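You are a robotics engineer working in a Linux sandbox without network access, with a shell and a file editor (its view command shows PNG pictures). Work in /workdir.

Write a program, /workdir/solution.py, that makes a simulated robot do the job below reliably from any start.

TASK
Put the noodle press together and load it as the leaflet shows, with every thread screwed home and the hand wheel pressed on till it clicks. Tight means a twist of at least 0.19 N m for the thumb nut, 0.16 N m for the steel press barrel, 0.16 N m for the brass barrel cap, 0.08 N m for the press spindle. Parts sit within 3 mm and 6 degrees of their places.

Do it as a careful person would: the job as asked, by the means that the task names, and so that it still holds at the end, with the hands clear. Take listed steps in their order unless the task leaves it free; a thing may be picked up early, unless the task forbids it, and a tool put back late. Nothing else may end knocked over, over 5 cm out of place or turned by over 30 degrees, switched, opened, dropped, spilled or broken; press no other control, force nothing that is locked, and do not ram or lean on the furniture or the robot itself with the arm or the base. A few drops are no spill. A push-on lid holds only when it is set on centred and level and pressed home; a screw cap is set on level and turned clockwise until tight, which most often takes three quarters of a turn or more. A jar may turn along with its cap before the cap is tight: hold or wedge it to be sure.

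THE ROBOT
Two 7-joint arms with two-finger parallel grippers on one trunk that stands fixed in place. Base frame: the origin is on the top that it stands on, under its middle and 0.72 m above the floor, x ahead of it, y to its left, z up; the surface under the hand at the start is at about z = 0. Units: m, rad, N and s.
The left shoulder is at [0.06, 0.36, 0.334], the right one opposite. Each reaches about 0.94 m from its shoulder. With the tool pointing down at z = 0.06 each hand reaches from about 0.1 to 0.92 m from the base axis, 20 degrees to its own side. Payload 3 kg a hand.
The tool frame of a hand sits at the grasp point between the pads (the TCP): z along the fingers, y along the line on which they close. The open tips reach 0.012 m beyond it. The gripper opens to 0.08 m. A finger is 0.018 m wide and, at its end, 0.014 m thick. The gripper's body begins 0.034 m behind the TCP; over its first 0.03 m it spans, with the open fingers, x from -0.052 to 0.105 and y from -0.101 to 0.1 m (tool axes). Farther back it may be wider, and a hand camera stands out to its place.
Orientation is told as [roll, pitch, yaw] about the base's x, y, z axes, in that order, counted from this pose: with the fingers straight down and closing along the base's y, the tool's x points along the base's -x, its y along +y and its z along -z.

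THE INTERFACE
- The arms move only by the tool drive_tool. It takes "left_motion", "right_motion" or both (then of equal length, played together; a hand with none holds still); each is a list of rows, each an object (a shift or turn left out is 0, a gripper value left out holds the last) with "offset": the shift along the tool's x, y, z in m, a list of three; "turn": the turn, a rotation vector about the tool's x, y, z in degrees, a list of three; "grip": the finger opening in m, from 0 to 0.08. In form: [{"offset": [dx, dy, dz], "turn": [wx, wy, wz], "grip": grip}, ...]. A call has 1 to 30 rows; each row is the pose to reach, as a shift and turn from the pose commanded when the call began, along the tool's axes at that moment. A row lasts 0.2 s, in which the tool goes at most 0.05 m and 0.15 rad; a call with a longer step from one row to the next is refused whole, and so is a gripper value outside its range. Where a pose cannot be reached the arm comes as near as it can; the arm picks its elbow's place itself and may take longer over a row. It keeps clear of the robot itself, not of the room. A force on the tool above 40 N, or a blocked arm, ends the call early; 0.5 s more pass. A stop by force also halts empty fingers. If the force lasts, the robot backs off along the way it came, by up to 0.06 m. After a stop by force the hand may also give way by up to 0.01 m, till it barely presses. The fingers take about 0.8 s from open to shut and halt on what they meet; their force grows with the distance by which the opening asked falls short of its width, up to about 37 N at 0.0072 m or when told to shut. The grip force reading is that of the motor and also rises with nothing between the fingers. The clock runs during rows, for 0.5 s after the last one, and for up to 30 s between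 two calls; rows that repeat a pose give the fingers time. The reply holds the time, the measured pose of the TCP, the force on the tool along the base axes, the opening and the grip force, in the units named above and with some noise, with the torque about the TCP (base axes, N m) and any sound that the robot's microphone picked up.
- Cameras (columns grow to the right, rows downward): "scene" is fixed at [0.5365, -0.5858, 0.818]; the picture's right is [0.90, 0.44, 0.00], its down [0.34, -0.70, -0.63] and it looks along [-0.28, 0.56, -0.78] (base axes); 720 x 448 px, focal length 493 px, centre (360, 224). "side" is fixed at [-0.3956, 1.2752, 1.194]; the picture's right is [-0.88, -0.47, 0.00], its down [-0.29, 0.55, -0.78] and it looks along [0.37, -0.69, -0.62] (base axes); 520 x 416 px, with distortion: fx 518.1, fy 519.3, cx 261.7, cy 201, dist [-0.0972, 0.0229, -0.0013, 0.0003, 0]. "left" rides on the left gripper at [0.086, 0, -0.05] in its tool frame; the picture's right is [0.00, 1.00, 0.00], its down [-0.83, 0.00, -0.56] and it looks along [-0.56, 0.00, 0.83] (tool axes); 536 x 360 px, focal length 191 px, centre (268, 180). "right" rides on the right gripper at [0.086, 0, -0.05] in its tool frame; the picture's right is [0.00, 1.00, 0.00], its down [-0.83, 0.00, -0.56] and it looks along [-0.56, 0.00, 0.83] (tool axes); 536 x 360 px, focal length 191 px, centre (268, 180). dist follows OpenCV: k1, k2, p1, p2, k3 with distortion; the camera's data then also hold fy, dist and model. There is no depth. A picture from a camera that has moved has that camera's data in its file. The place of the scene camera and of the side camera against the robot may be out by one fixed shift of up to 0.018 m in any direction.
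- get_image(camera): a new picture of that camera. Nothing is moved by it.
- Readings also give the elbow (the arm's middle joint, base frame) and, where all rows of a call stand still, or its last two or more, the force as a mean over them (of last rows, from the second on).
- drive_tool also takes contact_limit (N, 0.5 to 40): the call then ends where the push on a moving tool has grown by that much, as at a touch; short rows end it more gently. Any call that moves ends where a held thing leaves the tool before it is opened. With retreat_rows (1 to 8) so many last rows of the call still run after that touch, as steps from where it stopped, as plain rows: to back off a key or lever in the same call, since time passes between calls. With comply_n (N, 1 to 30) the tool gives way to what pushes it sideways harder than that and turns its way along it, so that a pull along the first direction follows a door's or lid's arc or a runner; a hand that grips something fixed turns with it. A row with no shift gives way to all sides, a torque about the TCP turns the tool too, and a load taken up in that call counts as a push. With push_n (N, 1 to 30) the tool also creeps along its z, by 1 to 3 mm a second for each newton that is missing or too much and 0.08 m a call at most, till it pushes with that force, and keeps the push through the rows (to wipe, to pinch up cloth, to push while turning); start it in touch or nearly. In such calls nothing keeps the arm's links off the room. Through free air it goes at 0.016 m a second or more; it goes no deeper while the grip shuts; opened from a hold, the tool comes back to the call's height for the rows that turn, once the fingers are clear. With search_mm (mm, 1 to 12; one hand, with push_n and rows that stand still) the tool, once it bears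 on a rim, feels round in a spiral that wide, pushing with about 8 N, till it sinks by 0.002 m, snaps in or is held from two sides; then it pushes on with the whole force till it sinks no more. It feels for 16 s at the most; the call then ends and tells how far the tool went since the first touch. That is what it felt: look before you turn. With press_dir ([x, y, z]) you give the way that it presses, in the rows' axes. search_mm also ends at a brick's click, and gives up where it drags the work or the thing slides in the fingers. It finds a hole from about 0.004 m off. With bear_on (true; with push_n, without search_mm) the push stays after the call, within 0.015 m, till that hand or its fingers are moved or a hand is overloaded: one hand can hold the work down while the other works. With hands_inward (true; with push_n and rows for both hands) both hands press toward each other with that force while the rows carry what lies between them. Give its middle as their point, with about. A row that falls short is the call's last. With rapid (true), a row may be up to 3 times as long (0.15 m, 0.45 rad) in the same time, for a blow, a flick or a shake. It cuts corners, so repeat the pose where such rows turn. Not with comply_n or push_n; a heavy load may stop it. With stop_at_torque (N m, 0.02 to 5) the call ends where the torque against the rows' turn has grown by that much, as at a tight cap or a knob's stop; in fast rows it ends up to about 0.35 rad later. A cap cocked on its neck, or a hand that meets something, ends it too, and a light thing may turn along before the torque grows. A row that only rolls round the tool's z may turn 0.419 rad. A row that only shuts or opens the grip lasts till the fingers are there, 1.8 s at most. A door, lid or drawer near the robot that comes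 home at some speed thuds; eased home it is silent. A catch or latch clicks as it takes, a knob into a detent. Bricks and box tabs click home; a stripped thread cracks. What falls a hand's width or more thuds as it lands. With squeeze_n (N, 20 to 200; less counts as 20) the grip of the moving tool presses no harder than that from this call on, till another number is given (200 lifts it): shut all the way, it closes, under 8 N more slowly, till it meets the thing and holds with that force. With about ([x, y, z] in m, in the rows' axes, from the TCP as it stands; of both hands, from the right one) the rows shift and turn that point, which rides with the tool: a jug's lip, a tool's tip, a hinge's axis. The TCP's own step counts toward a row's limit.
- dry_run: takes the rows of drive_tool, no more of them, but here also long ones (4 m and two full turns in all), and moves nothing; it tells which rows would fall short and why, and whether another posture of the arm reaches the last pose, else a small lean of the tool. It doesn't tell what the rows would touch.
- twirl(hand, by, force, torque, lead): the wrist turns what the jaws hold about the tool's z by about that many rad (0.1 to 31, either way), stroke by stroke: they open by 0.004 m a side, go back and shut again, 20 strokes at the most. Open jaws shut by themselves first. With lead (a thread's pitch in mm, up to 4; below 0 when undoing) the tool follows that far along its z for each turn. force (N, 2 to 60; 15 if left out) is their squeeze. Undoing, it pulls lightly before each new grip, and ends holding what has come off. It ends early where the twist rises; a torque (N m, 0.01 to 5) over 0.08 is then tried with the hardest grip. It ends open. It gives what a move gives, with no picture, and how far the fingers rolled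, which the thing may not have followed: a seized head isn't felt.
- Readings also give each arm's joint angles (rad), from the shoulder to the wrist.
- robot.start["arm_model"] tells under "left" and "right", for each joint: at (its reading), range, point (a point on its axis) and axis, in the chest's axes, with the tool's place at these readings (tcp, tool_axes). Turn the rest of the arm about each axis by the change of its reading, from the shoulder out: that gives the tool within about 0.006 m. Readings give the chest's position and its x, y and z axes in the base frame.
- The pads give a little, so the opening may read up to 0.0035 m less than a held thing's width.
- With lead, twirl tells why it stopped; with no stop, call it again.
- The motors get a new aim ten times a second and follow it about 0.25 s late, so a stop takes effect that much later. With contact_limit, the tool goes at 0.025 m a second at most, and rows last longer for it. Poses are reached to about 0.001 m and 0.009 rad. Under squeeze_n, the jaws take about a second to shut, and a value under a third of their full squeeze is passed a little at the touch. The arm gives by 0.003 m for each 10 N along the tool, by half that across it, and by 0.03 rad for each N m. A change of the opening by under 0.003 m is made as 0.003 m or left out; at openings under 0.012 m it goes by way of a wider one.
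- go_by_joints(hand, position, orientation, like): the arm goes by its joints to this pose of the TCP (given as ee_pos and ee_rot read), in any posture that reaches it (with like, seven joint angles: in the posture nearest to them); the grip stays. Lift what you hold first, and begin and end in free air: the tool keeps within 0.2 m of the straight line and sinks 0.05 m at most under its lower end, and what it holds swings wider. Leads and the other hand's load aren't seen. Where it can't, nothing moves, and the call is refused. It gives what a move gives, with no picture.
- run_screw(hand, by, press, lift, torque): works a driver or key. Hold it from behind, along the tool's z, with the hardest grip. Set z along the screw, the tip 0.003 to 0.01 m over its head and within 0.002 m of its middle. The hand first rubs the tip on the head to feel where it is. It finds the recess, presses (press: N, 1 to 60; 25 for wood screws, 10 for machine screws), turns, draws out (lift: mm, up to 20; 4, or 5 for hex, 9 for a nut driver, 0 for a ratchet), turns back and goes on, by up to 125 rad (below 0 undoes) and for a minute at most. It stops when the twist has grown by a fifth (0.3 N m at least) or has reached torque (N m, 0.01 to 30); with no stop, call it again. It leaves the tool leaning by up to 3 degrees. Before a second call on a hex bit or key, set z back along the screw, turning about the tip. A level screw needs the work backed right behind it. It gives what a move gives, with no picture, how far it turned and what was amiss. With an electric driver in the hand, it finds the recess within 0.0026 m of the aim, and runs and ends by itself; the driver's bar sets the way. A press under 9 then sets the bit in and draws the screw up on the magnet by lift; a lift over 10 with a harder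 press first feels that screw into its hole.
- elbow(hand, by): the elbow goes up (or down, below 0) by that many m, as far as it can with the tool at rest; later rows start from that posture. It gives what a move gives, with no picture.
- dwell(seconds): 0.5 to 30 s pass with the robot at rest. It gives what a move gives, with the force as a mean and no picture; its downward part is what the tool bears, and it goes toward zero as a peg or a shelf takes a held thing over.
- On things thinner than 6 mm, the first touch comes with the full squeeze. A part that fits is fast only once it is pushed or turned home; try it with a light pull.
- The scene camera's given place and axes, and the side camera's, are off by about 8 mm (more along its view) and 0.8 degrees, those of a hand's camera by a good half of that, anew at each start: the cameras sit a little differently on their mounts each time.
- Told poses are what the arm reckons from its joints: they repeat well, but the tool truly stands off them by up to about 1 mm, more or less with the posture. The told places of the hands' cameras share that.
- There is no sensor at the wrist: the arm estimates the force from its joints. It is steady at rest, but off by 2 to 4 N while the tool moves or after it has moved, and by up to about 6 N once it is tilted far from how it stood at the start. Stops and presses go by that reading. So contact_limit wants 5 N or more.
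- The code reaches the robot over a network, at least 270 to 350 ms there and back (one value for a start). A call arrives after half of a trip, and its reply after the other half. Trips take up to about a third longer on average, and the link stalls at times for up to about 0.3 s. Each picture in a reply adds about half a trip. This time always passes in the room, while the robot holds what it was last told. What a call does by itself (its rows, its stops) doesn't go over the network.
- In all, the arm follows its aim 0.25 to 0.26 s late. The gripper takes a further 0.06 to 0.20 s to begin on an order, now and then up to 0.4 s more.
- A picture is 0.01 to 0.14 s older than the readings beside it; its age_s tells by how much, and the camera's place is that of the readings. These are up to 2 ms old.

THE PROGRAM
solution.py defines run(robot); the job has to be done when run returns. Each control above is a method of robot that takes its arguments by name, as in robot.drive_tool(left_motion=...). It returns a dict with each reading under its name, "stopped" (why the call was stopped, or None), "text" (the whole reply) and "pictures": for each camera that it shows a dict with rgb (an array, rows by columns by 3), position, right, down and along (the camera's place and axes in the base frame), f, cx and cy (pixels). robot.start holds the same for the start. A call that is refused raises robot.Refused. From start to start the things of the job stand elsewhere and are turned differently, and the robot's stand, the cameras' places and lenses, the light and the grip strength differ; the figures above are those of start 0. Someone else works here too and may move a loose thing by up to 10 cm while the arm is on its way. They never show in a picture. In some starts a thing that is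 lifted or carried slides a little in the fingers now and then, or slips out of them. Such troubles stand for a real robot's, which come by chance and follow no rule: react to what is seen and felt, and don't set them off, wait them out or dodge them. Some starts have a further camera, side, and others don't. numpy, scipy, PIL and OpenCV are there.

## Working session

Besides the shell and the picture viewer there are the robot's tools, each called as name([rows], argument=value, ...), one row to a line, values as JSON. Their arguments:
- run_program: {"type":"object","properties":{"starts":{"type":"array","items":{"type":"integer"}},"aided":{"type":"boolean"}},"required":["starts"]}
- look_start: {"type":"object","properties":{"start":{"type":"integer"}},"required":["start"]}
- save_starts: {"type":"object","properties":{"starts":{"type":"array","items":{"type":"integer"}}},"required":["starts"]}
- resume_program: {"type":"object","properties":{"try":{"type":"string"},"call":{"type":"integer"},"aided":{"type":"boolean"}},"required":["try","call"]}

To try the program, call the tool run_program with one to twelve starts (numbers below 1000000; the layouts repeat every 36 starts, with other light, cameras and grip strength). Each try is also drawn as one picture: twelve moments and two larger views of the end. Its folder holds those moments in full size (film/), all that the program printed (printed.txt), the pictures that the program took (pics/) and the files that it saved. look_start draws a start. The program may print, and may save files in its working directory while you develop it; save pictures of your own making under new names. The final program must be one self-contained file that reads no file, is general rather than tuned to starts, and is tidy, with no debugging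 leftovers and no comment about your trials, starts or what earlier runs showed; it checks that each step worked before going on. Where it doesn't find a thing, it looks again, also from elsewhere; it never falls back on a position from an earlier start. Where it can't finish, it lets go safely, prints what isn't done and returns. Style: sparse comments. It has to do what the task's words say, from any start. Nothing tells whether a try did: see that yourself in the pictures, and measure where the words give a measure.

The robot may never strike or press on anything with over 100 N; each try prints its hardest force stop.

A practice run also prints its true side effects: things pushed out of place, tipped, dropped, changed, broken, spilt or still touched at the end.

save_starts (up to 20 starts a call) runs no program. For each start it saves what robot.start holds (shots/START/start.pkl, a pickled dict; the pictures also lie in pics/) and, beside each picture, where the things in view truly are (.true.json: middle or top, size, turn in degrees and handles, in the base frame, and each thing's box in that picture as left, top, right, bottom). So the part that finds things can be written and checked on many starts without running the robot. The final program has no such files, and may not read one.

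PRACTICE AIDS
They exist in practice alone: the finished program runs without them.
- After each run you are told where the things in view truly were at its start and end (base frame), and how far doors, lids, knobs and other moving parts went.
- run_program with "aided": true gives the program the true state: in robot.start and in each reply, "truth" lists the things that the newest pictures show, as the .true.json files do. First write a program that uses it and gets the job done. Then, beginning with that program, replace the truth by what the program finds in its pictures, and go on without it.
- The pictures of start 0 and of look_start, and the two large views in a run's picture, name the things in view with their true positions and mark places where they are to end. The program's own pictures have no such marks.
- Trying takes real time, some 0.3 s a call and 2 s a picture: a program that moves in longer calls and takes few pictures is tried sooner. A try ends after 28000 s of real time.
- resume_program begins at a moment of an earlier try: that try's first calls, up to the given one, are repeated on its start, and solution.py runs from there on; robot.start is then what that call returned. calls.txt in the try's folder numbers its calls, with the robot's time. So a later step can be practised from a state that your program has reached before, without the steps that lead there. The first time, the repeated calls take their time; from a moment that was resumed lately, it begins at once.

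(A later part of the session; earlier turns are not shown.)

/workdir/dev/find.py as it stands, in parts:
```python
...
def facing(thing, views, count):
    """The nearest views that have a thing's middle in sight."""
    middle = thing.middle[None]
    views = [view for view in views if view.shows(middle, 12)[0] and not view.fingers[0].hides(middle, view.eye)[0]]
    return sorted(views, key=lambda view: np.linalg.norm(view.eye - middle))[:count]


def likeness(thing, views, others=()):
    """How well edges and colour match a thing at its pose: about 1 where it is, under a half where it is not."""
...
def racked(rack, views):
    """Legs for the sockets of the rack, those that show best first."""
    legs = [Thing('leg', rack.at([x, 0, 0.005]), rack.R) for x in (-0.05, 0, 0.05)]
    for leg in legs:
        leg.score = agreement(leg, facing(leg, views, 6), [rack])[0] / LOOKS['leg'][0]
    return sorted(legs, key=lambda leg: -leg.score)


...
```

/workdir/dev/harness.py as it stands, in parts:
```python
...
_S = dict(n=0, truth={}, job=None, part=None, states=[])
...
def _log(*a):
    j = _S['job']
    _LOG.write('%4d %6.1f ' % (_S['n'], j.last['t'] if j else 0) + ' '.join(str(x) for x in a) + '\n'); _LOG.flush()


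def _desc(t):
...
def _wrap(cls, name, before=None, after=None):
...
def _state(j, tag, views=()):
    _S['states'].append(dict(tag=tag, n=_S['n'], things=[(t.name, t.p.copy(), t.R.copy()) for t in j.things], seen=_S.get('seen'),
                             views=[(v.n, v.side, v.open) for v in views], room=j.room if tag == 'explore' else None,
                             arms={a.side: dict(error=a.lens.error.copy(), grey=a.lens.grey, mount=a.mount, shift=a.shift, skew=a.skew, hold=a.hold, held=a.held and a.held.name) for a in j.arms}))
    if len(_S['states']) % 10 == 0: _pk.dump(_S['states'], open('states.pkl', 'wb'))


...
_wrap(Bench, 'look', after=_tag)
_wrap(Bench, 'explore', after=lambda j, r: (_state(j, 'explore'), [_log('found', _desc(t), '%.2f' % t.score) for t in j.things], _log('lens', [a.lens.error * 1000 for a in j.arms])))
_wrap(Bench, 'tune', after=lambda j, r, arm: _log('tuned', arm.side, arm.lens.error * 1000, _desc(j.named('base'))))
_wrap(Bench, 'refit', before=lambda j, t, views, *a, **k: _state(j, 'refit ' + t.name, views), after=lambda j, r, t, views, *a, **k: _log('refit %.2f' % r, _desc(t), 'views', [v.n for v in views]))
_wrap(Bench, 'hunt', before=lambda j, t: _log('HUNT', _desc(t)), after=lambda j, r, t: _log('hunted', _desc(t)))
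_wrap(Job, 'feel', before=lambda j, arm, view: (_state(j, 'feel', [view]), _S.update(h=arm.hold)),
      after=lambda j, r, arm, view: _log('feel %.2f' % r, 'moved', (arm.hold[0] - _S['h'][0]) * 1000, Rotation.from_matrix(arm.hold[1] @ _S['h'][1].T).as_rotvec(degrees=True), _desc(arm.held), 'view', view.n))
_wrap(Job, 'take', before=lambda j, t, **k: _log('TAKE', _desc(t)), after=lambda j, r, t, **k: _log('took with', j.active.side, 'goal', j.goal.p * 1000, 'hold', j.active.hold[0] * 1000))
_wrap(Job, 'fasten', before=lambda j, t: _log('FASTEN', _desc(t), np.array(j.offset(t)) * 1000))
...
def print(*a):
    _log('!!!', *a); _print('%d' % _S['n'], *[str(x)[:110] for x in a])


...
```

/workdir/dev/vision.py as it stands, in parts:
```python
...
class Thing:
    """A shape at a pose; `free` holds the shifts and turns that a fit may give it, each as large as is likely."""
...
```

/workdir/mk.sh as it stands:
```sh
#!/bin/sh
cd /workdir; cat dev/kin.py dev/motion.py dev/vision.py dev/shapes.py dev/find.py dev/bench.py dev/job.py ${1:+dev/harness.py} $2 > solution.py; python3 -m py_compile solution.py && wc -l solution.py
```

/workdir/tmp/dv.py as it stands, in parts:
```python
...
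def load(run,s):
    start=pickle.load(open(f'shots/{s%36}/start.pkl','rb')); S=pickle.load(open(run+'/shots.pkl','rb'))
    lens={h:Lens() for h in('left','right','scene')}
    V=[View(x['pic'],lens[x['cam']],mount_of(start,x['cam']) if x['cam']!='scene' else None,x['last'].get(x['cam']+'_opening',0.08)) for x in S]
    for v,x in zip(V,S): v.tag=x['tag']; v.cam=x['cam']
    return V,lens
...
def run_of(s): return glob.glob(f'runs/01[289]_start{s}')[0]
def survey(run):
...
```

```bash
cd /workdir; cat dev/find.py; cat tmp/st.py; cat tmp/u10.py
```

```text
def features(view):
    spots, marks = cv2.SIFT_create(1200, contrastThreshold=0.025).detectAndCompute(view.rgb.mean(2).astype(np.uint8), None)
    if len(spots) < 2:
        return np.zeros((2, 2)), np.zeros((2, 128))
    return np.array([spot.pt for spot in spots]) - 0.25, np.sqrt(marks / marks.sum(1, keepdims=True))


def meeting(a, b, here, there):
    """By how many pixels the rays of two views miss each other, and how far from the nearer camera that is."""
    first, second, base = a.rays(here), b.rays(there), b.eye - a.eye
    normal = np.cross(first, second)
    square = (normal ** 2).sum(1) + 1e-9
    depths = [(np.cross(base, ray) * normal).sum(1) / square for ray in (second, first)]
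    return a.f * (normal @ base) / np.sqrt(square) / np.hypot(*depths), np.minimum(*depths)


def calibrate(views, lenses):
    """Finds how the cameras sit, from the spots that several views share."""
    pairs = []
    for (a, (here, first)), (b, (there, second)) in combinations([(view, features(view)) for view in views], 2):
        unlike = 1 - first @ second.T
        best, two = unlike.argmin(1), np.sort(unlike, 1)[:, :2]
        keep = (unlike.argmin(0)[best] == np.arange(len(best))) & (two[:, 0] < 0.65 * two[:, 1])
        here, there = here[keep], there[best[keep]]
        miss, depth = meeting(a, b, here, there)
        keep = (abs(miss) < 20) & (depth > 0.12) & (np.linalg.norm(here - there, axis=1) > 3)
        pairs.append((a, b, here[keep], there[keep]))

    def misses(errors):
        for lens, error in zip(lenses, errors.reshape(-1, 6)):
            lens.error = error * LENS_SPREAD
        return np.concatenate([meeting(*pair)[0] for pair in pairs])

    errors = np.zeros(6 * len(lenses))
    for scale in (8, 4, 2, 1, 0.6, 0.6):
        miss, step = misses(errors), 0 * errors
        slope = np.stack([misses(errors + 1e-3 * e) - miss for e in np.eye(len(errors))], 1) / 1e-3
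        for _ in range(5):
            weighted = slope.T / (scale ** 2 + (miss + slope @ step) ** 2)
            step = -np.linalg.solve(weighted @ slope + np.eye(len(errors)), weighted @ miss + errors)
        errors += step
    misses(errors)


class Chart:
    """What several views show of a part of the table, on a grid."""
    CELL, SLICE, BORDER = 0.002, 0.0037, 110

    def __init__(self, views, low, high):
        self.views, self.low = views, np.array(low[:2], float)
        self.shape = tuple(int(n) for n in (np.array(high[:2]) - self.low) / self.CELL)
        self.fields = {}
        self.weights = [view.sharpness(0.01) for view in views]

    def flat(self, view, image, z):
        """A view's image as it would lie on the level plane at some height."""
        plane = np.array([[0, self.CELL, self.low[0]], [self.CELL, 0, self.low[1]], [0, 0, z]]) - np.outer(view.eye, [0, 0, 1])
        camera = np.array([[view.f, 0, view.centre[0]], [0, view.f, view.centre[1]], [0, 0, 1]])
        return cv2.warpPerspective(image, camera @ view.axes.T @ plane, self.shape[::-1],
                                   flags=cv2.INTER_LINEAR | cv2.WARP_INVERSE_MAP)

    def field(self, level):
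        """The edges that the views agree on at one height: cosine and sine of their doubled angles, in 127ths."""
        if level not in self.fields:
            total, weights = np.zeros(self.shape, np.complex64), np.full(self.shape, 0.3, np.float32)
            for view, weight in zip(self.views, self.weights):
                soft, weight, clear = (self.flat(view, x, level * self.SLICE) for x in (view.soft, weight, cv2.magnitude(*cv2.split(view.grain))))
                gy, gx = (cv2.Sobel(soft, cv2.CV_32F, *order) for order in ((1, 0), (0, 1)))
                way = cv2.transform(gx * gx - gy * gy, np.ones((1, 3))) + 2j * cv2.transform(gx * gy, np.ones((1, 3)))
                total += way * (weight * clear / (abs(way) + 1e-6))
                weights += weight
            self.fields[level] = [np.pad((127 * cv2.GaussianBlur(x / weights, (0, 0), 0.6)).round().astype(np.int8), self.BORDER)
                                  for x in (total.real, total.imag)]
        return self.fields[level]

    def votes(self, thing, turns, stride):
        """How well a thing fits at each place of the grid, and at which of some turns."""
        points, tangents = [], []
        for a in np.arange(6) * np.pi / 3:
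            p, t = thing.visible(thing.p + [0.12 * np.cos(a), 0.12 * np.sin(a), 0.3])
            keep = (abs(t[:, 2]) < 0.8) & (p[:, 2] < (0.03 if thing.name == 'leaflet' else 0.07))
            points.append(p[keep] - thing.p * [1, 1, 0]), tangents.append(t[keep])
        picked = np.random.default_rng(0).permutation(sum(map(len, points)))[:140]
        points, tangents = np.vstack(points)[picked], np.vstack(tangents)[picked]
        best = which = np.full(np.zeros(self.shape)[::stride, ::stride].shape, -127.0 * len(points), np.float32)
        for angle in turns:
            cells = np.round(points @ turn(2, angle).T / [self.CELL, self.CELL, self.SLICE]).astype(int)
            double = (2 * (np.arctan2(tangents[:, 1], tangents[:, 0]) + angle) + np.pi).astype(np.float32)
            score = np.zeros_like(best)
            for (i, j, level), *factors in zip(cells + [self.BORDER, self.BORDER, 0], np.cos(double), np.sin(double)):
                for field, factor in zip(self.field(level), factors):
                    score += np.multiply(field[i:i + self.shape[0]:stride, j:j + self.shape[1]:stride], factor, dtype=np.float32)
            which, best = np.where(score > best, angle, which), np.maximum(score, best)
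        return best / (127 * len(points)), which

    def candidates(self, thing):
        """Likely poses of a thing that rests like this one, the best first."""
        turns = TURNS.get(thing.name, np.arange(36) * np.pi / 18 if thing.lying else [0.0])
        stride = 2 if thing.name in TURNS else 1
        score, angle = self.votes(thing, turns, stride)
        window = np.ones((15, 101) if thing.name == 'leaflet' else (12 // stride + 1,) * 2, np.uint8)
        peaks = np.argwhere((score == cv2.dilate(score, window)) & (score > 0.06))
        for i, j in sorted(peaks, key=lambda peak: -score[tuple(peak)]):
            p = np.r_[self.low + self.CELL * stride * np.array([i, j]), thing.p[2]]
            yield Thing(thing.name, p, turn(2, angle[i, j]) @ thing.R)

    def find(self, name, known, tilts=(0,), count=1, near=None, floor=0.0, least=0.5):
        """The things of a kind that show best, apart from known ones; those far from a given point count for less."""
        def far(thing):
            return 0 if near is None else max(np.linalg.norm(thing.p - near) - 0.45, 0)

        found = []
        for tilt in tilts:
            model, rough = resting(name, floor * UP, tilt), []
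            fresh = (x for x in self.candidates(model) if far(x) < 0.2 and not any(other.covers(x) for other in known))
            for thing in islice(fresh, 60 if model.lying else 10):
                views = self.views if name == 'leaflet' else facing(thing, self.views, 5)
                others = [x for x in known if np.linalg.norm(x.middle - thing.p) < 0.1 + 0.25 * (x.name == 'leaflet')]
                if name == 'leaflet':
                    slides = np.arange(-0.25, 0.25, 0.002)[:, None] * thing.R[:, 1]
                    thing.p += slides[agreement(thing, views, (), slides, 100).argmax()]
                if views:
                    rough.append((likeness(thing, views, others) - 2 * far(thing), thing, views, others))
            for _, thing, views, others in sorted(rough, key=lambda x: -x[0])[:count + (11 if model.lying else 5)]:
                search(thing, views, 0.009 if model.lying else 0.004, np.arange(-4, 5) * 0.06 if model.lying else (0,), others)
                thing.score = likeness(thing, views, others) - 2 * far(thing)
                found.append(thing)
        out = []
        for thing in sorted(found, key=lambda x: -x.score):
            if thing.score > least and not any(other.covers(thing) for other in out):
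                out.append(thing)
        return out[:count]

    def clutter(self, known):
        """Blocks round whatever else stands on the table: the space through which no view shows bare table."""
        plain = [cv2.erode(view.plain(), np.ones((2, 2))) * (weight > 0) for view, weight in zip(self.views, self.weights)]
        standing, blocks = np.ones(self.shape, np.uint8), []
        for thing in known:
            outline = cv2.convexHull(((thing.cloud()[:, 1::-1] - self.low[::-1]) / self.CELL).astype(np.int32))
            cv2.polylines(cv2.fillConvexPoly(standing, outline, 0), [outline], True, 0, 13)
        for levels, top in (((0.005, 0.012), 0.035), ((0.022, 0.032, 0.042), 0.1)):
            for z in levels:
                standing &= sum(self.flat(view, mask, z) for view, mask in zip(self.views, plain)) < 0.9
            standing = cv2.morphologyEx(standing, cv2.MORPH_OPEN, np.ones((3, 3), np.uint8))
            for i, j in np.ndindex(*(n // 30 + 1 for n in self.shape)):
                cells = np.argwhere(standing[30 * i:30 * i + 30, 30 * j:30 * j + 30]) + [30 * i, 30 * j]
                if len(cells):
                    blocks.append(prism(np.c_[self.low + self.CELL * cells, np.full(len(cells), top)]))
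        return blocks


def facing(thing, views, count):
    """The nearest views that have a thing's middle in sight."""
    middle = thing.middle[None]
    views = [view for view in views if view.shows(middle, 12)[0] and not view.fingers[0].hides(middle, view.eye)[0]]
    return sorted(views, key=lambda view: np.linalg.norm(view.eye - middle))[:count]


def likeness(thing, views, others=()):
    """How well edges and colour match a thing at its pose: about 1 where it is, under a half where it is not."""
    colours = np.vstack([thing.colours(view, others) for view in views])
    if len(colours) < 5:
        return 0.0
    usual, *tint = LOOKS[thing.name]
    red, green, blue = np.median(colours, 0)
    off = ([red - green, green - blue, (red + green + blue) / 3] - np.array(tint)) / (0.3 * np.abs(tint) + [0.07, 0.1, 0.35])
    return agreement(thing, views, others)[0] / usual * np.exp(-0.15 * (off ** 2).sum())


def racked(rack, views):
    """Legs for the sockets of the rack, those that show best first."""
    legs = [Thing('leg', rack.at([x, 0, 0.005]), rack.R) for x in (-0.05, 0, 0.05)]
    for leg in legs:
        leg.score = agreement(leg, facing(leg, views, 6), [rack])[0] / LOOKS['leg'][0]
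    return sorted(legs, key=lambda leg: -leg.score)


def perched(like, heights, views, others):
    """The best pose near that of a thing, for one that may be tipped and rest on others at about one of some heights."""
    views, guesses = facing(like, views, 4), []
    shifts = np.vstack([grid(*np.eye(3)[:2], 0.036, 0.002) + z * UP for z in (-0.003, 0, 0.003)])
    tips = [np.eye(3)] + [lean(turn(2, way)[0], angle) for angle in (0.15, 0.3, 0.45) for way in np.arange(8) * np.pi / 4]
    spins = np.arange(-3, 4) * 0.08 if like.name == 'bridge' else (0,)
    for z, tip, spin in product(heights, tips[:9] if len(spins) > 1 else tips, spins):
        thing = Thing(like.name, like.p + z * UP, tip @ turn(2, spin) @ like.R)
        scores = agreement(thing, views, others, shifts, 60)
        thing.p, thing.score = thing.p + shifts[scores.argmax()], scores.max()
        guesses.append(thing)
    guesses = sorted(guesses, key=lambda x: -x.score)[:10] if views else []
    for thing in guesses:
        thing.free = np.diag([0.003, 0.003, 0.003, 0.08, 0.08, 0.08 * (thing.name in ANGULAR)])
        adjust([thing], views, others)
        thing.score = likeness(thing, views, others)
    return sorted(guesses, key=lambda x: -x.score)[:1]
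exec(open('/workdir/tmp/dv.py').read())
TN={v:k for k,v in NAMES.items()}
class Run:
    def __init__(s,name):
        s.dir='runs/'+name; s.S=pickle.load(open(s.dir+'/states.pkl','rb'))
        s.pics=sorted([f[:-4] for f in os.listdir(s.dir+'/pics') if f.endswith('.png') and not f.startswith('000')],key=lambda f:int(f.split('_')[0]))
    def pic(s,n):
        f=s.dir+'/pics/'+s.pics[n]; d=json.load(open(f+'.json')); d={k:np.array(v) if isinstance(v,list) else v for k,v in d.items()}
        d['rgb']=np.array(Image.open(f+'.png').convert('RGB')); return d
    def views(s,st):
        out=[]; lenses={}
        for n,side,op in st['views']:
            a=st['arms'][side]; l=lenses.setdefault(side,Lens()); l.error=a['error'].copy(); l.grey=a['grey']
            v=View(s.pic(n),l,a['mount'],op); v.n=n; v.side=side; v.open=op; out.append(v)
        return out
    def things(s,st): return [Thing(*t) for t in st['things']]
    def true(s,st,name,near):
        c=[x for x in st['seen'] if x['name']==TN[name]]
        return min(c,key=lambda x:np.linalg.norm(np.array(x['centre'])-near)) if c else None
# offline test of Bench.explore on saved surveys
import sys,time,pickle,os,glob
os.chdir('/workdir')
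exec(open('tmp/dv.py').read()); exec(open('dev/job.py').read())
class R: pass
for s in eval(sys.argv[1]):
    r=R(); r.start=pickle.load(open(f'shots/{s%36}/start.pkl','rb')); job=Job(r)
    V,lens=survey(run_of(s))
    for a in job.arms: a.lens=lens[a.side]; a.line=lambda *x,**k: True
    job.park=lambda a: None; job.survey=lambda: V; calibrate_=calibrate; calibrate=lambda *a: None
    t0=time.process_time(); job.explore(); calibrate=calibrate_
    T=truth(s); line=[]
    for n in sorted({x.name for x in T}):
        tt=[x for x in T if x.name==n]; ff=[x for x in job.things if x.name==n]
        errs=[min([np.linalg.norm((x.p-f.middle)[:2]) for f in ff],default=9) for x in tt]
        if max(errs)>0.0025 or n in('leg','spindle'): line.append('%s %s sc %s'%(n,np.round(np.array(errs)*1000,1),[round(float(f.score),2) for f in ff]))
    print(s,'%.0fs'%(time.process_time()-t0),len(job.room),'leaf',sum(x.name=='leaflet' for x in job.things),' | '.join(line),flush=True)
    pickle.dump(([(k.name,k.p,k.R) for k in job.things],job.room),open(f'tmp/world{s}.pkl','wb'))
```

```bash
cd /workdir; python3 - <<'E'
s=open('dev/harness.py').read()
s=s.replace("_wrap(Bench, 'hunt',","_wrap(Job, 'hunt',")
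s=s.replace("""_wrap(Job, 'take', before=lambda j, t, **k: _log('TAKE', _desc(t)), after=lambda j, r, t, **k: _log('took with', j.active.side, 'goal', j.goal.p * 1000, 'hold', j.active.hold[0] * 1000))""",
"""_wrap(Job, 'take', before=lambda j, t, **k: _log('TAKE', _desc(t), k), after=lambda j, r, t, **k: _log('took with', j.active.side, 'goal', _desc(j.goal)[:70], 'hold', j.active.hold[0] * 1000) if j.active.held else _log('take: replan'))
_wrap(Job, 'deliver', before=lambda j, arm: _log('DELIVER', arm.side))
_wrap(Job, 'seek', before=lambda j, t, views, *a: _state(j, 'seek ' + t.name, [v for v in views if hasattr(v, 'n')]), after=lambda j, r, t, views, *a: _log('seek', [(_desc(x)[:60], '%.2f' % x.score) for x in r]))""")
s=s.replace("""'%.2f' % t.score) for t in j.things]""","""'%.2f' % getattr(t, 'score', 0)) for t in j.things]""")
s=s.replace("""    if len(_S['states']) % 10 == 0:""","""    if len(_S['states']) % 5 == 0:""")
open('dev/harness.py','w').write(s)
E
cat tmp/dv.py | head -60; cat tmp/q5.py; cat tmp/mock.py
```

```text
import sys,pickle,os,glob,json
os.chdir('/workdir')
for f in ('kin','motion','vision','shapes','find'):
    if os.path.exists(f'dev/{f}.py'): exec(open(f'dev/{f}.py').read())
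from PIL import Image
np.set_printoptions(precision=2,suppress=True,linewidth=170)
def mount_of(start,h):
    pic=start['pictures'][h]; R=Rotation.from_euler('xyz',start[h+'_ee_rot']).as_matrix()@DOWN
    return R.T@(pic['position']-start[h+'_ee_pos']), R.T@Rotation.from_matrix(np.stack([pic[k] for k in('right','down','along')],1)).as_matrix()
def load(run,s):
    start=pickle.load(open(f'shots/{s%36}/start.pkl','rb')); S=pickle.load(open(run+'/shots.pkl','rb'))
    lens={h:Lens() for h in('left','right','scene')}
    V=[View(x['pic'],lens[x['cam']],mount_of(start,x['cam']) if x['cam']!='scene' else None,x['last'].get(x['cam']+'_opening',0.08)) for x in S]
    for v,x in zip(V,S): v.tag=x['tag']; v.cam=x['cam']
    return V,lens
def draw(v,things,zoom=3,size=(160,140),centre=None,others=(),label=''):
    c=v.project(things[0].p+[0,0,0.01]) if centre is None else np.array(centre,float)
    o=np.round(c-np.array(size)/2)
    M=np.array([[zoom,0,(0.5-o[0])*zoom-0.5],[0,zoom,(0.5-o[1])*zoom-0.5]],float)
    im=cv2.warpAffine(v.rgb.astype(np.uint8),M,(int(size[0]*zoom),int(size[1]*zoom)),flags=cv2.INTER_CUBIC)
    for t in things:
        P,n=t.outline(v,[x for x in others if x is not t])
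        for u in v.project(P): cv2.circle(im,tuple(np.round((M@np.r_[u,1])*16).astype(int)),14,(255,0,255),-1,cv2.LINE_AA,4)
    cv2.putText(im,label,(3,15),0,0.5,(255,255,0))
    return im
def sheet(ims,cols=3,out='tmp/a.png'):
    ims=list(ims)
    while len(ims)%cols: ims.append(ims[0]*0)
    Image.fromarray(np.vstack([np.hstack(ims[i:i+cols]) for i in range(0,len(ims),cols)])).save(out)
def measure(items,views,lenses=(),reaches=(3,2,2,1.5,1.5,1.2),sig=1.5):
    """items: (thing, builder, dims dict name->value (free ones in list), views)"""
    for reach in reaches:
        sizes=[len(t.free)+len(fr) for t,b,d,fr,vs in items]+[7]*len(lenses)+[3]*len(views)
        sl=[slice(e-s,e) for s,e in zip(sizes,np.cumsum(sizes))]; N=sum(sizes)
        A=[];B=[];W=[]
        for (t,b,d,fr,vs),s in zip(items,sl):
            t.shape=b(**d)
            for v in vs:
                f=pulls(t,v,getattr(t,'occ',()),reach)
                if f is None: continue
                P,o,w,lev=f; row=np.zeros((len(P),N))
                row[:,s.start:s.start+len(t.free)]=np.c_[lev,np.cross(P-t.p,lev)]@t.free.T
                eye=(v.eye-t.p)@t.R
                allp=lambda sh: t.at(np.vstack([x.edges(eye)[0] for x in sh]))
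                P0=allp(t.shape); idx=np.linalg.norm(P[:,None]-P0,axis=2).argmin(1)
                for k,name in enumerate(fr):
                    P1=allp(b(**{**d,name:d[name]+1e-5}))
                    if len(P1)==len(P0): row[:,s.start+len(t.free)+k]=((P1-P0)[idx]*lev).sum(1)/1e-5*sig
                if v.lens in lenses:
                    row[:,sl[len(items)+lenses.index(v.lens)]]=v.lens_levers(P,lev)*LENS_SPREAD
                row[:,sl[len(items)+len(lenses)+views.index(v)]]=-lev*2e-4
                A.append(row);B.append(o);W.append(w)
        A=np.vstack(A);B=np.concatenate(B);W=np.concatenate(W); st=np.zeros(N)
        for _ in range(6):
            Wt=A.T*W/(1+((A@st-B)/(0.3*reach))**2); st=np.linalg.solve(Wt@A+np.eye(N)*2,Wt@B-2*np.r_[np.zeros(N-3*len(views)),np.concatenate([getattr(v,'slip',np.zeros(3))/2e-4 for v in views])])
        for (t,b,d,fr,vs),s in zip(items,sl):
            t.moved(st[s][:len(t.free)]@t.free)
            for k,name in enumerate(fr): d[name]+=st[s][len(t.free)+k]*sig
            t.shape=b(**d)
        for s,l in zip(sl[len(items):],lenses): l.error=l.error+st[s]*LENS_SPREAD
# planner feasibility on known worlds, no vision
import os,sys,time,pickle; os.chdir('/workdir')
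for f in ('kin','motion','vision','shapes','find','bench','job'): exec(open(f'dev/{f}.py').read())
exec(open('tmp/mock.py').read())
class M(Mock):
    width=0; calls=0
    def drive_tool(s,left_motion=None,right_motion=None,**k):
        r=super().drive_tool(left_motion,right_motion,**k); h='left' if left_motion else 'right'; rows=left_motion or right_motion
        s.calls+=1
        if 'grip' in rows[-1]: r[h+'_opening']=max(rows[-1]['grip'],s.width-0.001)
        if 'push_n' in k: r['text']='heard: snap'
        return r
    def twirl(s,**k):
        s.r['t']+=40; return dict(s.r,stopped='torque asked for')
adjust=lambda *a,**k: None
class J(Job):
    def look(s,arm): s.pics+=1; return None
    def refit(s,*a,**k): return 1.0
    def feel(s,arm,view): return 1.0
    def inspect(s,arm,part):
        spec,seated=PARTS[part.name],raised(part)
        arm.line(arm.p-0.03*arm.R[:,2],speed=0.08); arm.line(arm.p+0.025*UP,grip=0.08 if part.name!='dish' else 0.03); s.sight(arm)
        if seated: part.p=s.seat(part,spec.home).p; part.R=turn(2,part.yaw)
        else: s.notes.append('relay %s %.0f'%(part.name,np.degrees(part.tilt)))
    def approach(s,arm,part,ranked):
        p,R,m=super().approach(arm,part,ranked); s.robot.width=pinch(part,p,R)[2]; return p,R,m
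    def take(s,part,**k):
        super().take(part,**k); s.notes.append(s.active.side[0]); 
    def takings(s,*a):
        r=super().takings(*a); s.lastcost=r[0]; return r
np.set_printoptions(precision=3,suppress=True,linewidth=200)
if len(sys.argv)>2:
    _tr=Arm.travel
    def tr(a,goal,blocks,then=(),grip=None):
        r=_tr(a,goal,blocks,then,grip)
        if not r:
            hs=(0,0.025,0.05,0.08,0.11,0.15,0.2,0.25)
            builtins.print('NOWAY',a.side,'from',a.p,a.R[:,2],a.q,'to',a.poses(goal)[0][0],a.poses(goal)[1][0][:,2],goal,'routes',len(list(a.routes(goal,blocks))),'lifts',[[round(a.sweep_gap(q,q,blocks)*1000) for _,q in a.lifted(x,*(y[0] for y in a.poses(x)))] for x in (a.q,goal)])
        return r
    Arm.travel=tr
    _mv=Arm.move
    def mv(a,*p,**k):
        p0=a.p
        try: _mv(a,*p,**k)
        except Setback:
            import traceback; builtins.print('SHORT',a.side,p0,'->',p[0],a.R[:,2],a.q,traceback.extract_stack()[-2].name); raise
    Arm.move=mv
import builtins; PATIENCE=1
for s in eval(sys.argv[1]):
    r=M(pickle.load(open(f'shots/{s%36}/start.pkl','rb'))); job=J(r); job.notes=[]; job.pics=0
    print=lambda *a,**k: job.notes.append('['+' '.join(map(str,a))+']')
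    t0=time.process_time()
    for arm in job.arms: arm.line(np.r_[min(arm.p[0],0.58) if arm.p[2]>0.29 else arm.p[0],arm.p[1],max(arm.p[2],0.37)])
    for arm in sorted(job.arms,key=lambda arm:-arm.outward*arm.p[1]): job.park(arm)
    W,job.room=pickle.load(open(f'tmp/world{s}.pkl','rb')); job.things=[Thing(*x) for x in W]; job.active=job.arms[1]
    ok=True; job.prepare(); job.notes+=['untuned '+a.side for a in job.arms if not a.lens.tuned]
    for step in STEPS:
        if not job.build(*step): ok=False; job.notes.append('FAILED '+step[0]); break
    job.finish()
    builtins.print(s,s%36,'OK' if ok else 'BAD','cpu %.0f sim %.0f calls %d pics %d'%(time.process_time()-t0,r.r['t'],r.calls,job.pics),' '.join(job.notes),flush=True)
# kinematic stand-in robot for offline smoke tests
import copy
class Mock:
    class Refused(Exception): pass
    def __init__(s,start):
        s.start=start; s.r={k:v for k,v in start.items() if k!='pictures'}; s.ch={h:Chain(h,start) for h in('left','right')}; s.r['text']=''; s.r['stopped']=None; s.rows=0
    def pose(s,h): return np.array(s.r[h+'_ee_pos']),Rotation.from_euler('xyz',s.r[h+'_ee_rot']).as_matrix()@DOWN
    def follow(s,h,rows,check):
        p0,R0=s.pose(h); q=np.array(s.r[h+'_joint angles']); pp,RR=p0,R0; out=None
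        for row in rows:
            p=p0+R0@np.array(row.get('offset',[0,0,0.])); R=R0@Rotation.from_rotvec(row.get('turn',[0,0,0]),degrees=True).as_matrix()
            if check: assert np.linalg.norm(p-pp)<=0.05 and angle_between(R,RR)<=(0.419 if np.linalg.norm(p-pp)<1e-9 and R[:,2]@RR[:,2]>0.99999 else 0.15),(np.linalg.norm(p-pp),angle_between(R,RR))
            if np.linalg.norm(p-pp)>1e-6 or angle_between(R,RR)>1e-5:
                Q=s.ch[h].solve(p,R)
                if not len(Q): return out,False
                c=np.linalg.norm((Q-q)*[.3,1,.3,1,1,1,1],axis=1)+0.6*(abs(Q[:,2])+0.5*abs(Q[:,4])); 
                if abs(Q[c.argmin()]-q)[3:].max()>1.0: return out,False
                q=Q[c.argmin()]
            pp,RR=p,R; out=p,R,q
        return out,True
    def dry_run(s,left_motion=None,right_motion=None):
        h='left' if left_motion else 'right'
        return dict(text='every row is in reach' if s.follow(h,left_motion or right_motion,False)[1] else 'short')
    def drive_tool(s,left_motion=None,right_motion=None,**k):
        h='left' if left_motion else 'right'; rows=left_motion or right_motion; assert len(rows)<=30
        out,ok=s.follow(h,rows,True); s.r=dict(s.r); s.r['t']+=0.2*len(rows)+0.85
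        if out: s.r[h+'_ee_pos']=out[0]; s.r[h+'_ee_rot']=Rotation.from_matrix(out[1]@DOWN).as_euler('xyz'); s.r[h+'_joint angles']=out[2]
        if 'grip' in rows[-1]: s.r[h+'_opening']=max(rows[-1]['grip'],0.024)
        s.r['text']='' if ok else 'mock fell short'
        return s.r
    def twirl(s,**k): return dict(s.r,stopped='torque')
    def get_image(s,camera):
        pic=dict(s.start['pictures'][camera]); p,R=s.pose(camera); R0=Rotation.from_euler('xyz',s.start[camera+'_ee_rot']).as_matrix()@DOWN
        pic['position']=p+R@R0.T@(np.array(pic['position'])-s.start[camera+'_ee_pos'])
        for k in('right','down','along'): pic[k]=R@R0.T@np.array(pic[k])
        pic['rgb']=pic['rgb']*0+100
        return dict(pictures={camera:pic})
```

```bash
cd /workdir; sed -i "s#exec(open('tmp/dv.py').read()); exec(open('dev/job.py').read())#exec(open('tmp/dv.py').read()); exec(open('dev/bench.py').read()); exec(open('dev/job.py').read())#" tmp/u10.py
sed -i "s#if max(errs)>0.0025 or n in('leg','spindle')#if max(errs)>0.0025 or n in('leg','spindle','nut')#" tmp/u10.py
export OMP_NUM_THREADS=1
(python3 tmp/u10.py "range(36,54)" > tmp/o1.txt 2>&1 &) ; timeout 560 python3 tmp/u10.py "range(54,72)" > tmp/o2.txt 2>&1; cat tmp/o1.txt tmp/o2.txt
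```

```text
36 27s 75 leaf 3 leg [0.6 0.5] sc [0.69, 0.67] | nut [0.1 0.5] sc [1.08, 1.01] | spindle [0.6] sc [0.95]
37 27s 71 leaf 3 leg [0.9 0.9] sc [0.66, 0.65] | nut [0.9 1. ] sc [1.03, 1.02] | spindle [1.5] sc [0.96]
38 26s 86 leaf 2 leg [0.5 0.5] sc [0.71, 0.53] | nut [1.1 0.9] sc [1.06, 0.96] | spindle [0.3] sc [0.99]
39 27s 80 leaf 3 leg [2.1 2.3] sc [0.7, 0.61] | nut [2.  1.4] sc [1.1, 0.95] | spindle [2.1] sc [1.09]
40 25s 68 leaf 3 leg [1.2 1.3] sc [0.62, 0.53] | nut [1.8 1. ] sc [1.09, 1.05] | spindle [1.5] sc [1.13]
41 24s 79 leaf 2 leg [0.1 0.3] sc [0.7, 0.66] | nut [0.2 0.5] sc [1.13, 1.08] | spindle [0.6] sc [1.14]
42 26s 90 leaf 3 leg [0.3 0.4] sc [0.49, 0.43] | nut [1.3 0.7] sc [1.05, 1.02] | spindle [0.2] sc [0.98]
43 27s 62 leaf 3 leg [1.6 1.4] sc [0.77, 0.71] | nut [2.1 1.6] sc [1.1, 1.09] | spindle [1.2] sc [1.05]
44 26s 74 leaf 3 leg [1.2 1.2] sc [0.79, 0.71] | nut [0.9 0.6] sc [1.06, 1.06] | spindle [1.9] sc [0.9]
45 26s 80 leaf 3 leg [2.2 2.8] sc [0.74, 0.7] | nut [2.  1.2] sc [1.05, 1.02] | spindle [1.5] sc [1.2]
46 25s 71 leaf 3 leg [1.9 2.1] sc [0.72, 0.71] | nut [0.9 1.6] sc [1.07, 0.98] | spindle [1.6] sc [1.0]
47 26s 73 leaf 4 leg [1.7 1.4] sc [0.7, 0.65] | nut [1.  1.4] sc [1.09, 1.03] | spindle [2.6] sc [0.78]
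48 27s 81 leaf 2 leg [1.5 1.2] sc [0.55, 0.54] | nut [1.4 1.2] sc [1.03, 1.01] | spindle [0.3] sc [1.14]
49 26s 72 leaf 3 leg [2.1 2.3] sc [0.73, 0.64] | nut [1.1 1.9] sc [1.0, 0.95] | spindle [3.] sc [1.0]
50 26s 84 leaf 3 leg [1.9 1.6] sc [0.74, 0.71] | nut [1.7 1.6] sc [1.08, 1.06] | spindle [2.1] sc [0.8]
51 26s 93 leaf 2 leg [0.8 0.8] sc [0.75, 0.74] | nut [0.8 0.6] sc [1.1, 0.91] | spindle [1.3] sc [1.14]
52 26s 79 leaf 2 leg [1.3 1.5] sc [0.75, 0.67] | nut [0.9] sc [1.05, 0.96] | spindle [1.4] sc [0.87]
53 26s 76 leaf 3 leg [2.4 2. ] sc [0.75, 0.7] | nut [1.2 1.8] sc [1.1, 1.04] | spindle [1.9] sc [1.15]
54 27s 74 leaf 3 leg [0.6 1.3] sc [0.66, 0.6] | nut [0.5 1.8] sc [1.08, 1.04] | spindle [0.9] sc [1.03]
55 27s 86 leaf 3 leg [1.5 1. ] sc [0.74, 0.69] | nut [0.3 1.4] sc [1.07, 1.05] | spindle [0.5] sc [1.14]
56 27s 80 leaf 3 leg [1.6 1.1] sc [0.78, 0.72] | nut [0.7 1.1] sc [1.07, 1.03] | spindle [0.9] sc [1.22]
57 27s 77 leaf 3 leg [0.5 0.4] sc [0.64, 0.56] | nut [0.4 0.6] sc [1.11, 1.06] | spindle [0.4] sc [1.15]
58 25s 76 leaf 3 leg [1.7 1.1] sc [0.71, 0.67] | nut [1.3 1. ] sc [1.15, 1.1] | spindle [1.2] sc [1.14]
59 25s 70 leaf 3 leg [1.4 1.3] sc [0.9, 0.78] | nut [1.8 1.2] sc [1.09, 1.08] | spindle [1.4] sc [1.0]
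60 26s 93 leaf 4 leg [1.1 1. ] sc [0.82, 0.69] | nut [0.7 0.9] sc [1.12, 1.11] | spindle [0.5] sc [1.15]
61 26s 78 leaf 2 leg [0.5 0.4] sc [0.82, 0.74] | nut [0.5 0.6] sc [1.1, 1.02] | spindle [1.] sc [1.07]
62 26s 84 leaf 4 leg [1.2 0.9] sc [0.65, 0.62] | nut [0.8 0.5] sc [1.09, 1.04] | spindle [1.] sc [1.31]
63 26s 93 leaf 3 leg [0.6 0.5] sc [0.81, 0.73] | nut [0.4 0.7] sc [1.03, 1.03] | spindle [0.5] sc [0.91]
64 25s 65 leaf 3 leg [1.1 0.9] sc [0.7, 0.66] | nut [2.  0.6] sc [1.02, 0.81] | spindle [1.8] sc [0.9]
65 26s 80 leaf 2 leg [2.  1.1] sc [0.51, 0.47] | nut [1.4 0.3] sc [1.05, 0.93] | spindle [1.8] sc [0.95]
66 27s 75 leaf 3 leg [0.8 0.4] sc [0.78, 0.67] | nut [0.6 1.2] sc [1.08, 1.06] | spindle [0.8] sc [1.15]
67 25s 76 leaf 2 leg [2.8 1.9] sc [0.73, 0.57] | nut [2.9 3.6] sc [0.96, 0.74] | spindle [1.4] sc [1.22]
68 26s 87 leaf 2 leg [0.4 0.5] sc [0.66, 0.61] | nut [1.4 0.6] sc [1.1, 1.09] | spindle [1.7] sc [0.86]
69 26s 75 leaf 3 leg [0.2 0.5] sc [0.73, 0.71] | nut [0.6 0.4] sc [1.07, 1.07] | spindle [1.] sc [1.01]
70 27s 81 leaf 3 leg [1.8 1.1] sc [0.66, 0.62] | nut [1.4 0.8] sc [1.1, 1.07] | spindle [1.4] sc [1.1]
71 27s 66 leaf 3 leg [1.9 1.3] sc [0.76, 0.74] | nut [1.5 0.6] sc [1.09, 1.05] | spindle [1.6] sc [1.11]
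```

```bash
cd /workdir; grep -n "Job, 'hunt'\|DELIVER" dev/harness.py; cat > tmp/u13.py <<'E'
exec(open('/workdir/tmp/dv.py').read())
for s in eval(sys.argv[1]):
    V,lens=survey(run_of(s)); W,room=pickle.load(open(f'tmp/world{s}.pkl','rb'))
    rack=[Thing(*x) for x in W if x[0]=='rack'][0]
    legs=racked(rack,V)
    print(s,[round(float(l.score),2) for l in legs],[round(float(likeness(l,facing(l,V,6),[rack])),2) for l in legs],flush=True)
E
export OMP_NUM_THREADS=1; timeout 500 python3 tmp/u13.py "range(36,72,2)"
```

```text
78:_wrap(Job, 'hunt', before=lambda j, t: _log('HUNT', _desc(t)), after=lambda j, r, t: _log('hunted', _desc(t)))
82:_wrap(Job, 'deliver', before=lambda j, arm: _log('DELIVER', arm.side))
36 [0.75, 0.71, 0.04] [0.71, 0.68, 0.04]
38 [0.52, 0.43, -0.03] [0.51, 0.42, -0.01]
40 [0.65, 0.55, 0.06] [0.64, 0.53, 0.06]
42 [0.47, 0.42, -0.01] [0.43, 0.39, -0.01]
44 [0.6, 0.56, -0.12] [0.59, 0.52, -0.08]
46 [0.66, 0.65, 0.0] [0.65, 0.65, 0.0]
48 [0.53, 0.52, -0.04] [0.5, 0.49, -0.04]
50 [0.68, 0.65, 0.0] [0.68, 0.64, 0.0]
52 [0.62, 0.59, -0.05] [0.6, 0.58, -0.04]
54 [0.69, 0.59, -0.08] [0.67, 0.57, -0.06]
56 [0.69, 0.63, -0.01] [0.67, 0.61, -0.01]
58 [0.71, 0.68, -0.06] [0.7, 0.67, -0.06]
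60 [0.74, 0.56, -0.06] [0.68, 0.54, -0.06]
62 [0.65, 0.61, -0.05] [0.62, 0.6, -0.05]
64 [0.71, 0.66, -0.06] [0.68, 0.66, -0.06]
66 [0.74, 0.64, -0.05] [0.72, 0.63, -0.05]
68 [0.63, 0.62, 0.02] [0.62, 0.6, 0.02]
70 [0.44, 0.43, 0.05] [0.44, 0.43, 0.05]
```

```bash
cd /workdir; ls runs | tail -15; grep -h "refit.* leg " runs/022*/log.txt | cut -c1-150 | head -30; for n in dish bridge nut die ring base; do echo $n $(grep -h "refit [0-9.-]* $n " runs/022*/log.txt | awk '{print $4}' | sort -n | tr '\n' ' '); done
```

```text
019_start70
019_start71
020_start1
020_start21
020_start26
020_start4
021_start21
022_start0
022_start1
022_start21
022_start26
022_start30
022_start4
023_start0
023_start1
 140  212.8 refit 0.98 leg p[416.5 183.2   5. ] yaw 86.8 tilt 0.0 TRUE c[415. 184.  48.] foot 5 yaw -91.0 tilt 0 views [28, 29]
 165  246.8 refit 1.08 leg p[316.4 -17.7   9.9] yaw 88.5 tilt 0.4 TRUE c[315. -18.  53.] foot 10 yaw -91.0 tilt 0 views [33, 34]
 173  256.7 refit 0.88 leg p[417.2 233.3   4.8] yaw 87.1 tilt 0.0 TRUE c[416. 234.  48.] foot 5 yaw -91.0 tilt 0 views [35, 36]
 198  290.1 refit 1.07 leg p[315.8 117.1  11. ] yaw 88.3 tilt 0.3 TRUE c[315. 118.  53.] foot 10 yaw -90.0 tilt 0 views [40, 41]
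 165  260.1 refit 1.06 leg p[432.3 300.2   3.8] yaw 89.1 tilt 0.0 TRUE c[432. 299.  48.] foot 5 yaw -91.0 tilt 0 views [34, 35]
 190  296.0 refit 1.03 leg p[315.4  33.5   8.9] yaw 1.4 tilt 0.4 TRUE c[315.  32.  53.] foot 10 yaw -178.0 tilt 0 views [39, 40]
 205  324.0 refit 0.97 leg p[432.2 348.7   5. ] yaw 87.9 tilt 0.0 TRUE c[432. 349.  48.] foot 5 yaw -91.0 tilt 0 views [41, 42]
 230  359.3 refit 0.96 leg p[314.7 168.8  11.9] yaw 90.6 tilt 0.5 TRUE c[315. 168.  53.] foot 10 yaw -90.0 tilt 0 views [46, 47]
 153  237.2 refit 0.25 leg p[415.1 194.4   5.8] yaw 85.7 tilt 0.0 TRUE c[415. 200.  48.] foot 5 yaw -90.0 tilt 0 views [28, 29]
 179  273.4 refit 0.95 leg p[415.8 250.    4.3] yaw 89.9 tilt 0.0 TRUE c[415. 250.  48.] foot 5 yaw -90.0 tilt 0 views [34, 35]
 205  309.4 refit 1.07 leg p[315.5 -67.6   9.6] yaw 90.0 tilt 0.2 TRUE c[315. -68.  53.] foot 10 yaw -90.0 tilt 0 views [39, 40]
 213  319.7 refit 0.94 leg p[415.5 199.9   4.6] yaw 90.1 tilt 0.0 TRUE c[415. 200.  48.] foot 5 yaw -90.0 tilt 0 views [41, 42]
 238  354.1 refit 0.95 leg p[315.3  68.3   9.5] yaw 91.2 tilt 0.3 TRUE c[315.  68.  53.] foot 10 yaw -90.0 tilt 0 views [46, 47]
 141  237.1 refit 0.71 leg p[435.3 235.8   4.6] yaw 115.6 tilt 0.0 TRUE c[435. 237.  48.] foot 5 yaw -67.0 tilt 0 views [28, 29]
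 166  274.7 refit 1.08 leg p[316.6 -67.7   9.9] yaw 89.5 tilt 1.1 TRUE c[315. -68.  53.] foot 10 yaw -90.0 tilt 0 views [33, 34]
 175  288.6 refit 0.74 leg p[415.8 281.9   4.6] yaw 112.9 tilt 0.0 TRUE c[416. 283.  48.] foot 5 yaw -67.0 tilt 0 views [35, 36]
 200  325.1 refit 1.12 leg p[313.9  68.5   9.6] yaw 88.9 tilt 1.3 TRUE c[315.  68.  53.] foot 10 yaw -90.0 tilt 0 views [40, 41]
 171  264.0 refit 0.86 leg p[422.2 217.6   4.9] yaw 91.1 tilt 0.0 TRUE c[423. 217.  48.] foot 5 yaw -88.0 tilt 0 views [28, 29]
 211  321.9 refit 0.96 leg p[314.1 -68.1   9.4] yaw -0.9 tilt 0.5 TRUE c[315. -68.  53.] foot 10 yaw -180.0 tilt 0 views [33, 34]
 243  371.7 refit 0.90 leg p[421.7 267.8   4.5] yaw 91.1 tilt 0.0 TRUE c[421. 267.  48.] foot 5 yaw -88.0 tilt 0 views [40, 41]
 697  955.0 refit 0.16 leg p[200.4  -2.7   1.5] yaw 86.9 tilt 0.1 TRUE c[203.  33.   7.] foot 0 yaw 85.0 tilt 90 views [60, 61]
dish 0.89 1.06 1.07 1.07 1.10 1.15 1.15 1.15 1.15 1.17 1.22
bridge 0.75 0.83 0.88 0.90 0.92 0.93 0.94 0.95 0.96 0.97 0.97 0.98 0.99 1.00 1.00 1.00 1.00 1.01 1.01 1.01 1.01 1.02 1.02 1.02 1.02 1.02 1.02 1.02 1.02 1.03 1.03 1.03 1.03 1.03 1.03 1.03 1.03 1.03 1.03 1.03 1.04 1.04 1.04 1.04 1.05 1.05 1.05 1.05 1.06 1.06 1.06 1.06 1.07 1.07 1.07 1.07 1.07 1.07 1.07 1.07 1.08 1.08 1.08 1.08 1.08 1.08 1.08 1.09 1.09 1.09 1.09 1.09 1.10 1.10 1.11 1.11 1.11 1.11 1.11 1.11 1.11 1.12 1.12 1.12 1.12 1.12 1.12 1.13 1.13 1.15 1.16 1.17 1.20 1.27 1.34
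nut 0.02 0.56 0.64 0.85 0.89 0.89 0.89 0.90 0.90 0.91 0.92 0.92 0.93 0.93 0.93 0.94 0.94 0.94 0.94 0.94 0.94 0.95 0.95 0.95 0.96 0.96 0.96 0.97 0.97 0.97 0.98 0.98 0.98 0.98 0.98 0.98 0.99 0.99 0.99 1.00 1.00 1.00 1.00 1.00 1.01 1.01 1.01 1.01 1.01 1.02 1.02 1.02 1.02 1.03 1.03 1.03 1.03 1.03 1.04 1.04 1.04 1.05 1.05 1.05 1.05 1.05 1.05 1.05 1.06 1.06 1.06 1.06 1.06 1.07 1.07 1.07 1.08 1.09 1.09 1.10 1.13 1.13 1.14 1.14 1.16 1.17 1.19 1.22
die 1.04 1.07 1.10 1.11 1.13
ring 0.85 0.85 0.86 0.89 0.90 0.90 0.94 0.95
base 0.08 0.09 0.11 0.33 0.38 0.46 0.52 0.61 0.77 0.86 0.93 0.96 0.98 1.00 1.01 1.04 1.04 1.08 1.08 1.09 1.10 1.10 1.11 1.11 1.11 1.11 1.11 1.11 1.11 1.14 1.14 1.14 1.17 1.18 1.18 1.19 1.19 1.20 1.20 1.21 1.24 1.25 1.26 1.26 1.29
```

```bash
cd /workdir; sed -i "s#leg.score = agreement(leg, facing(leg, views, 6), \[rack\])\[0\] / LOOKS\['leg'\]\[0\]#leg.score = min(agreement(leg, facing(leg, views, 6), [rack])[0] / 0.23, 1)#" dev/find.py; grep -n "leg.score = " dev/find.py; ./mk.sh dev; export OMP_NUM_THREADS=1; mkdir -p tmp/snap; cp dev/*.py tmp/snap/; (nice -n 19 python3 tmp/q5.py "range(36,72)" > tmp/o1.txt 2>&1 &)
```

```text
176:        leg.score = min(agreement(leg, facing(leg, views, 6), [rack])[0] / 0.23, 1)
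1702 solution.py
```

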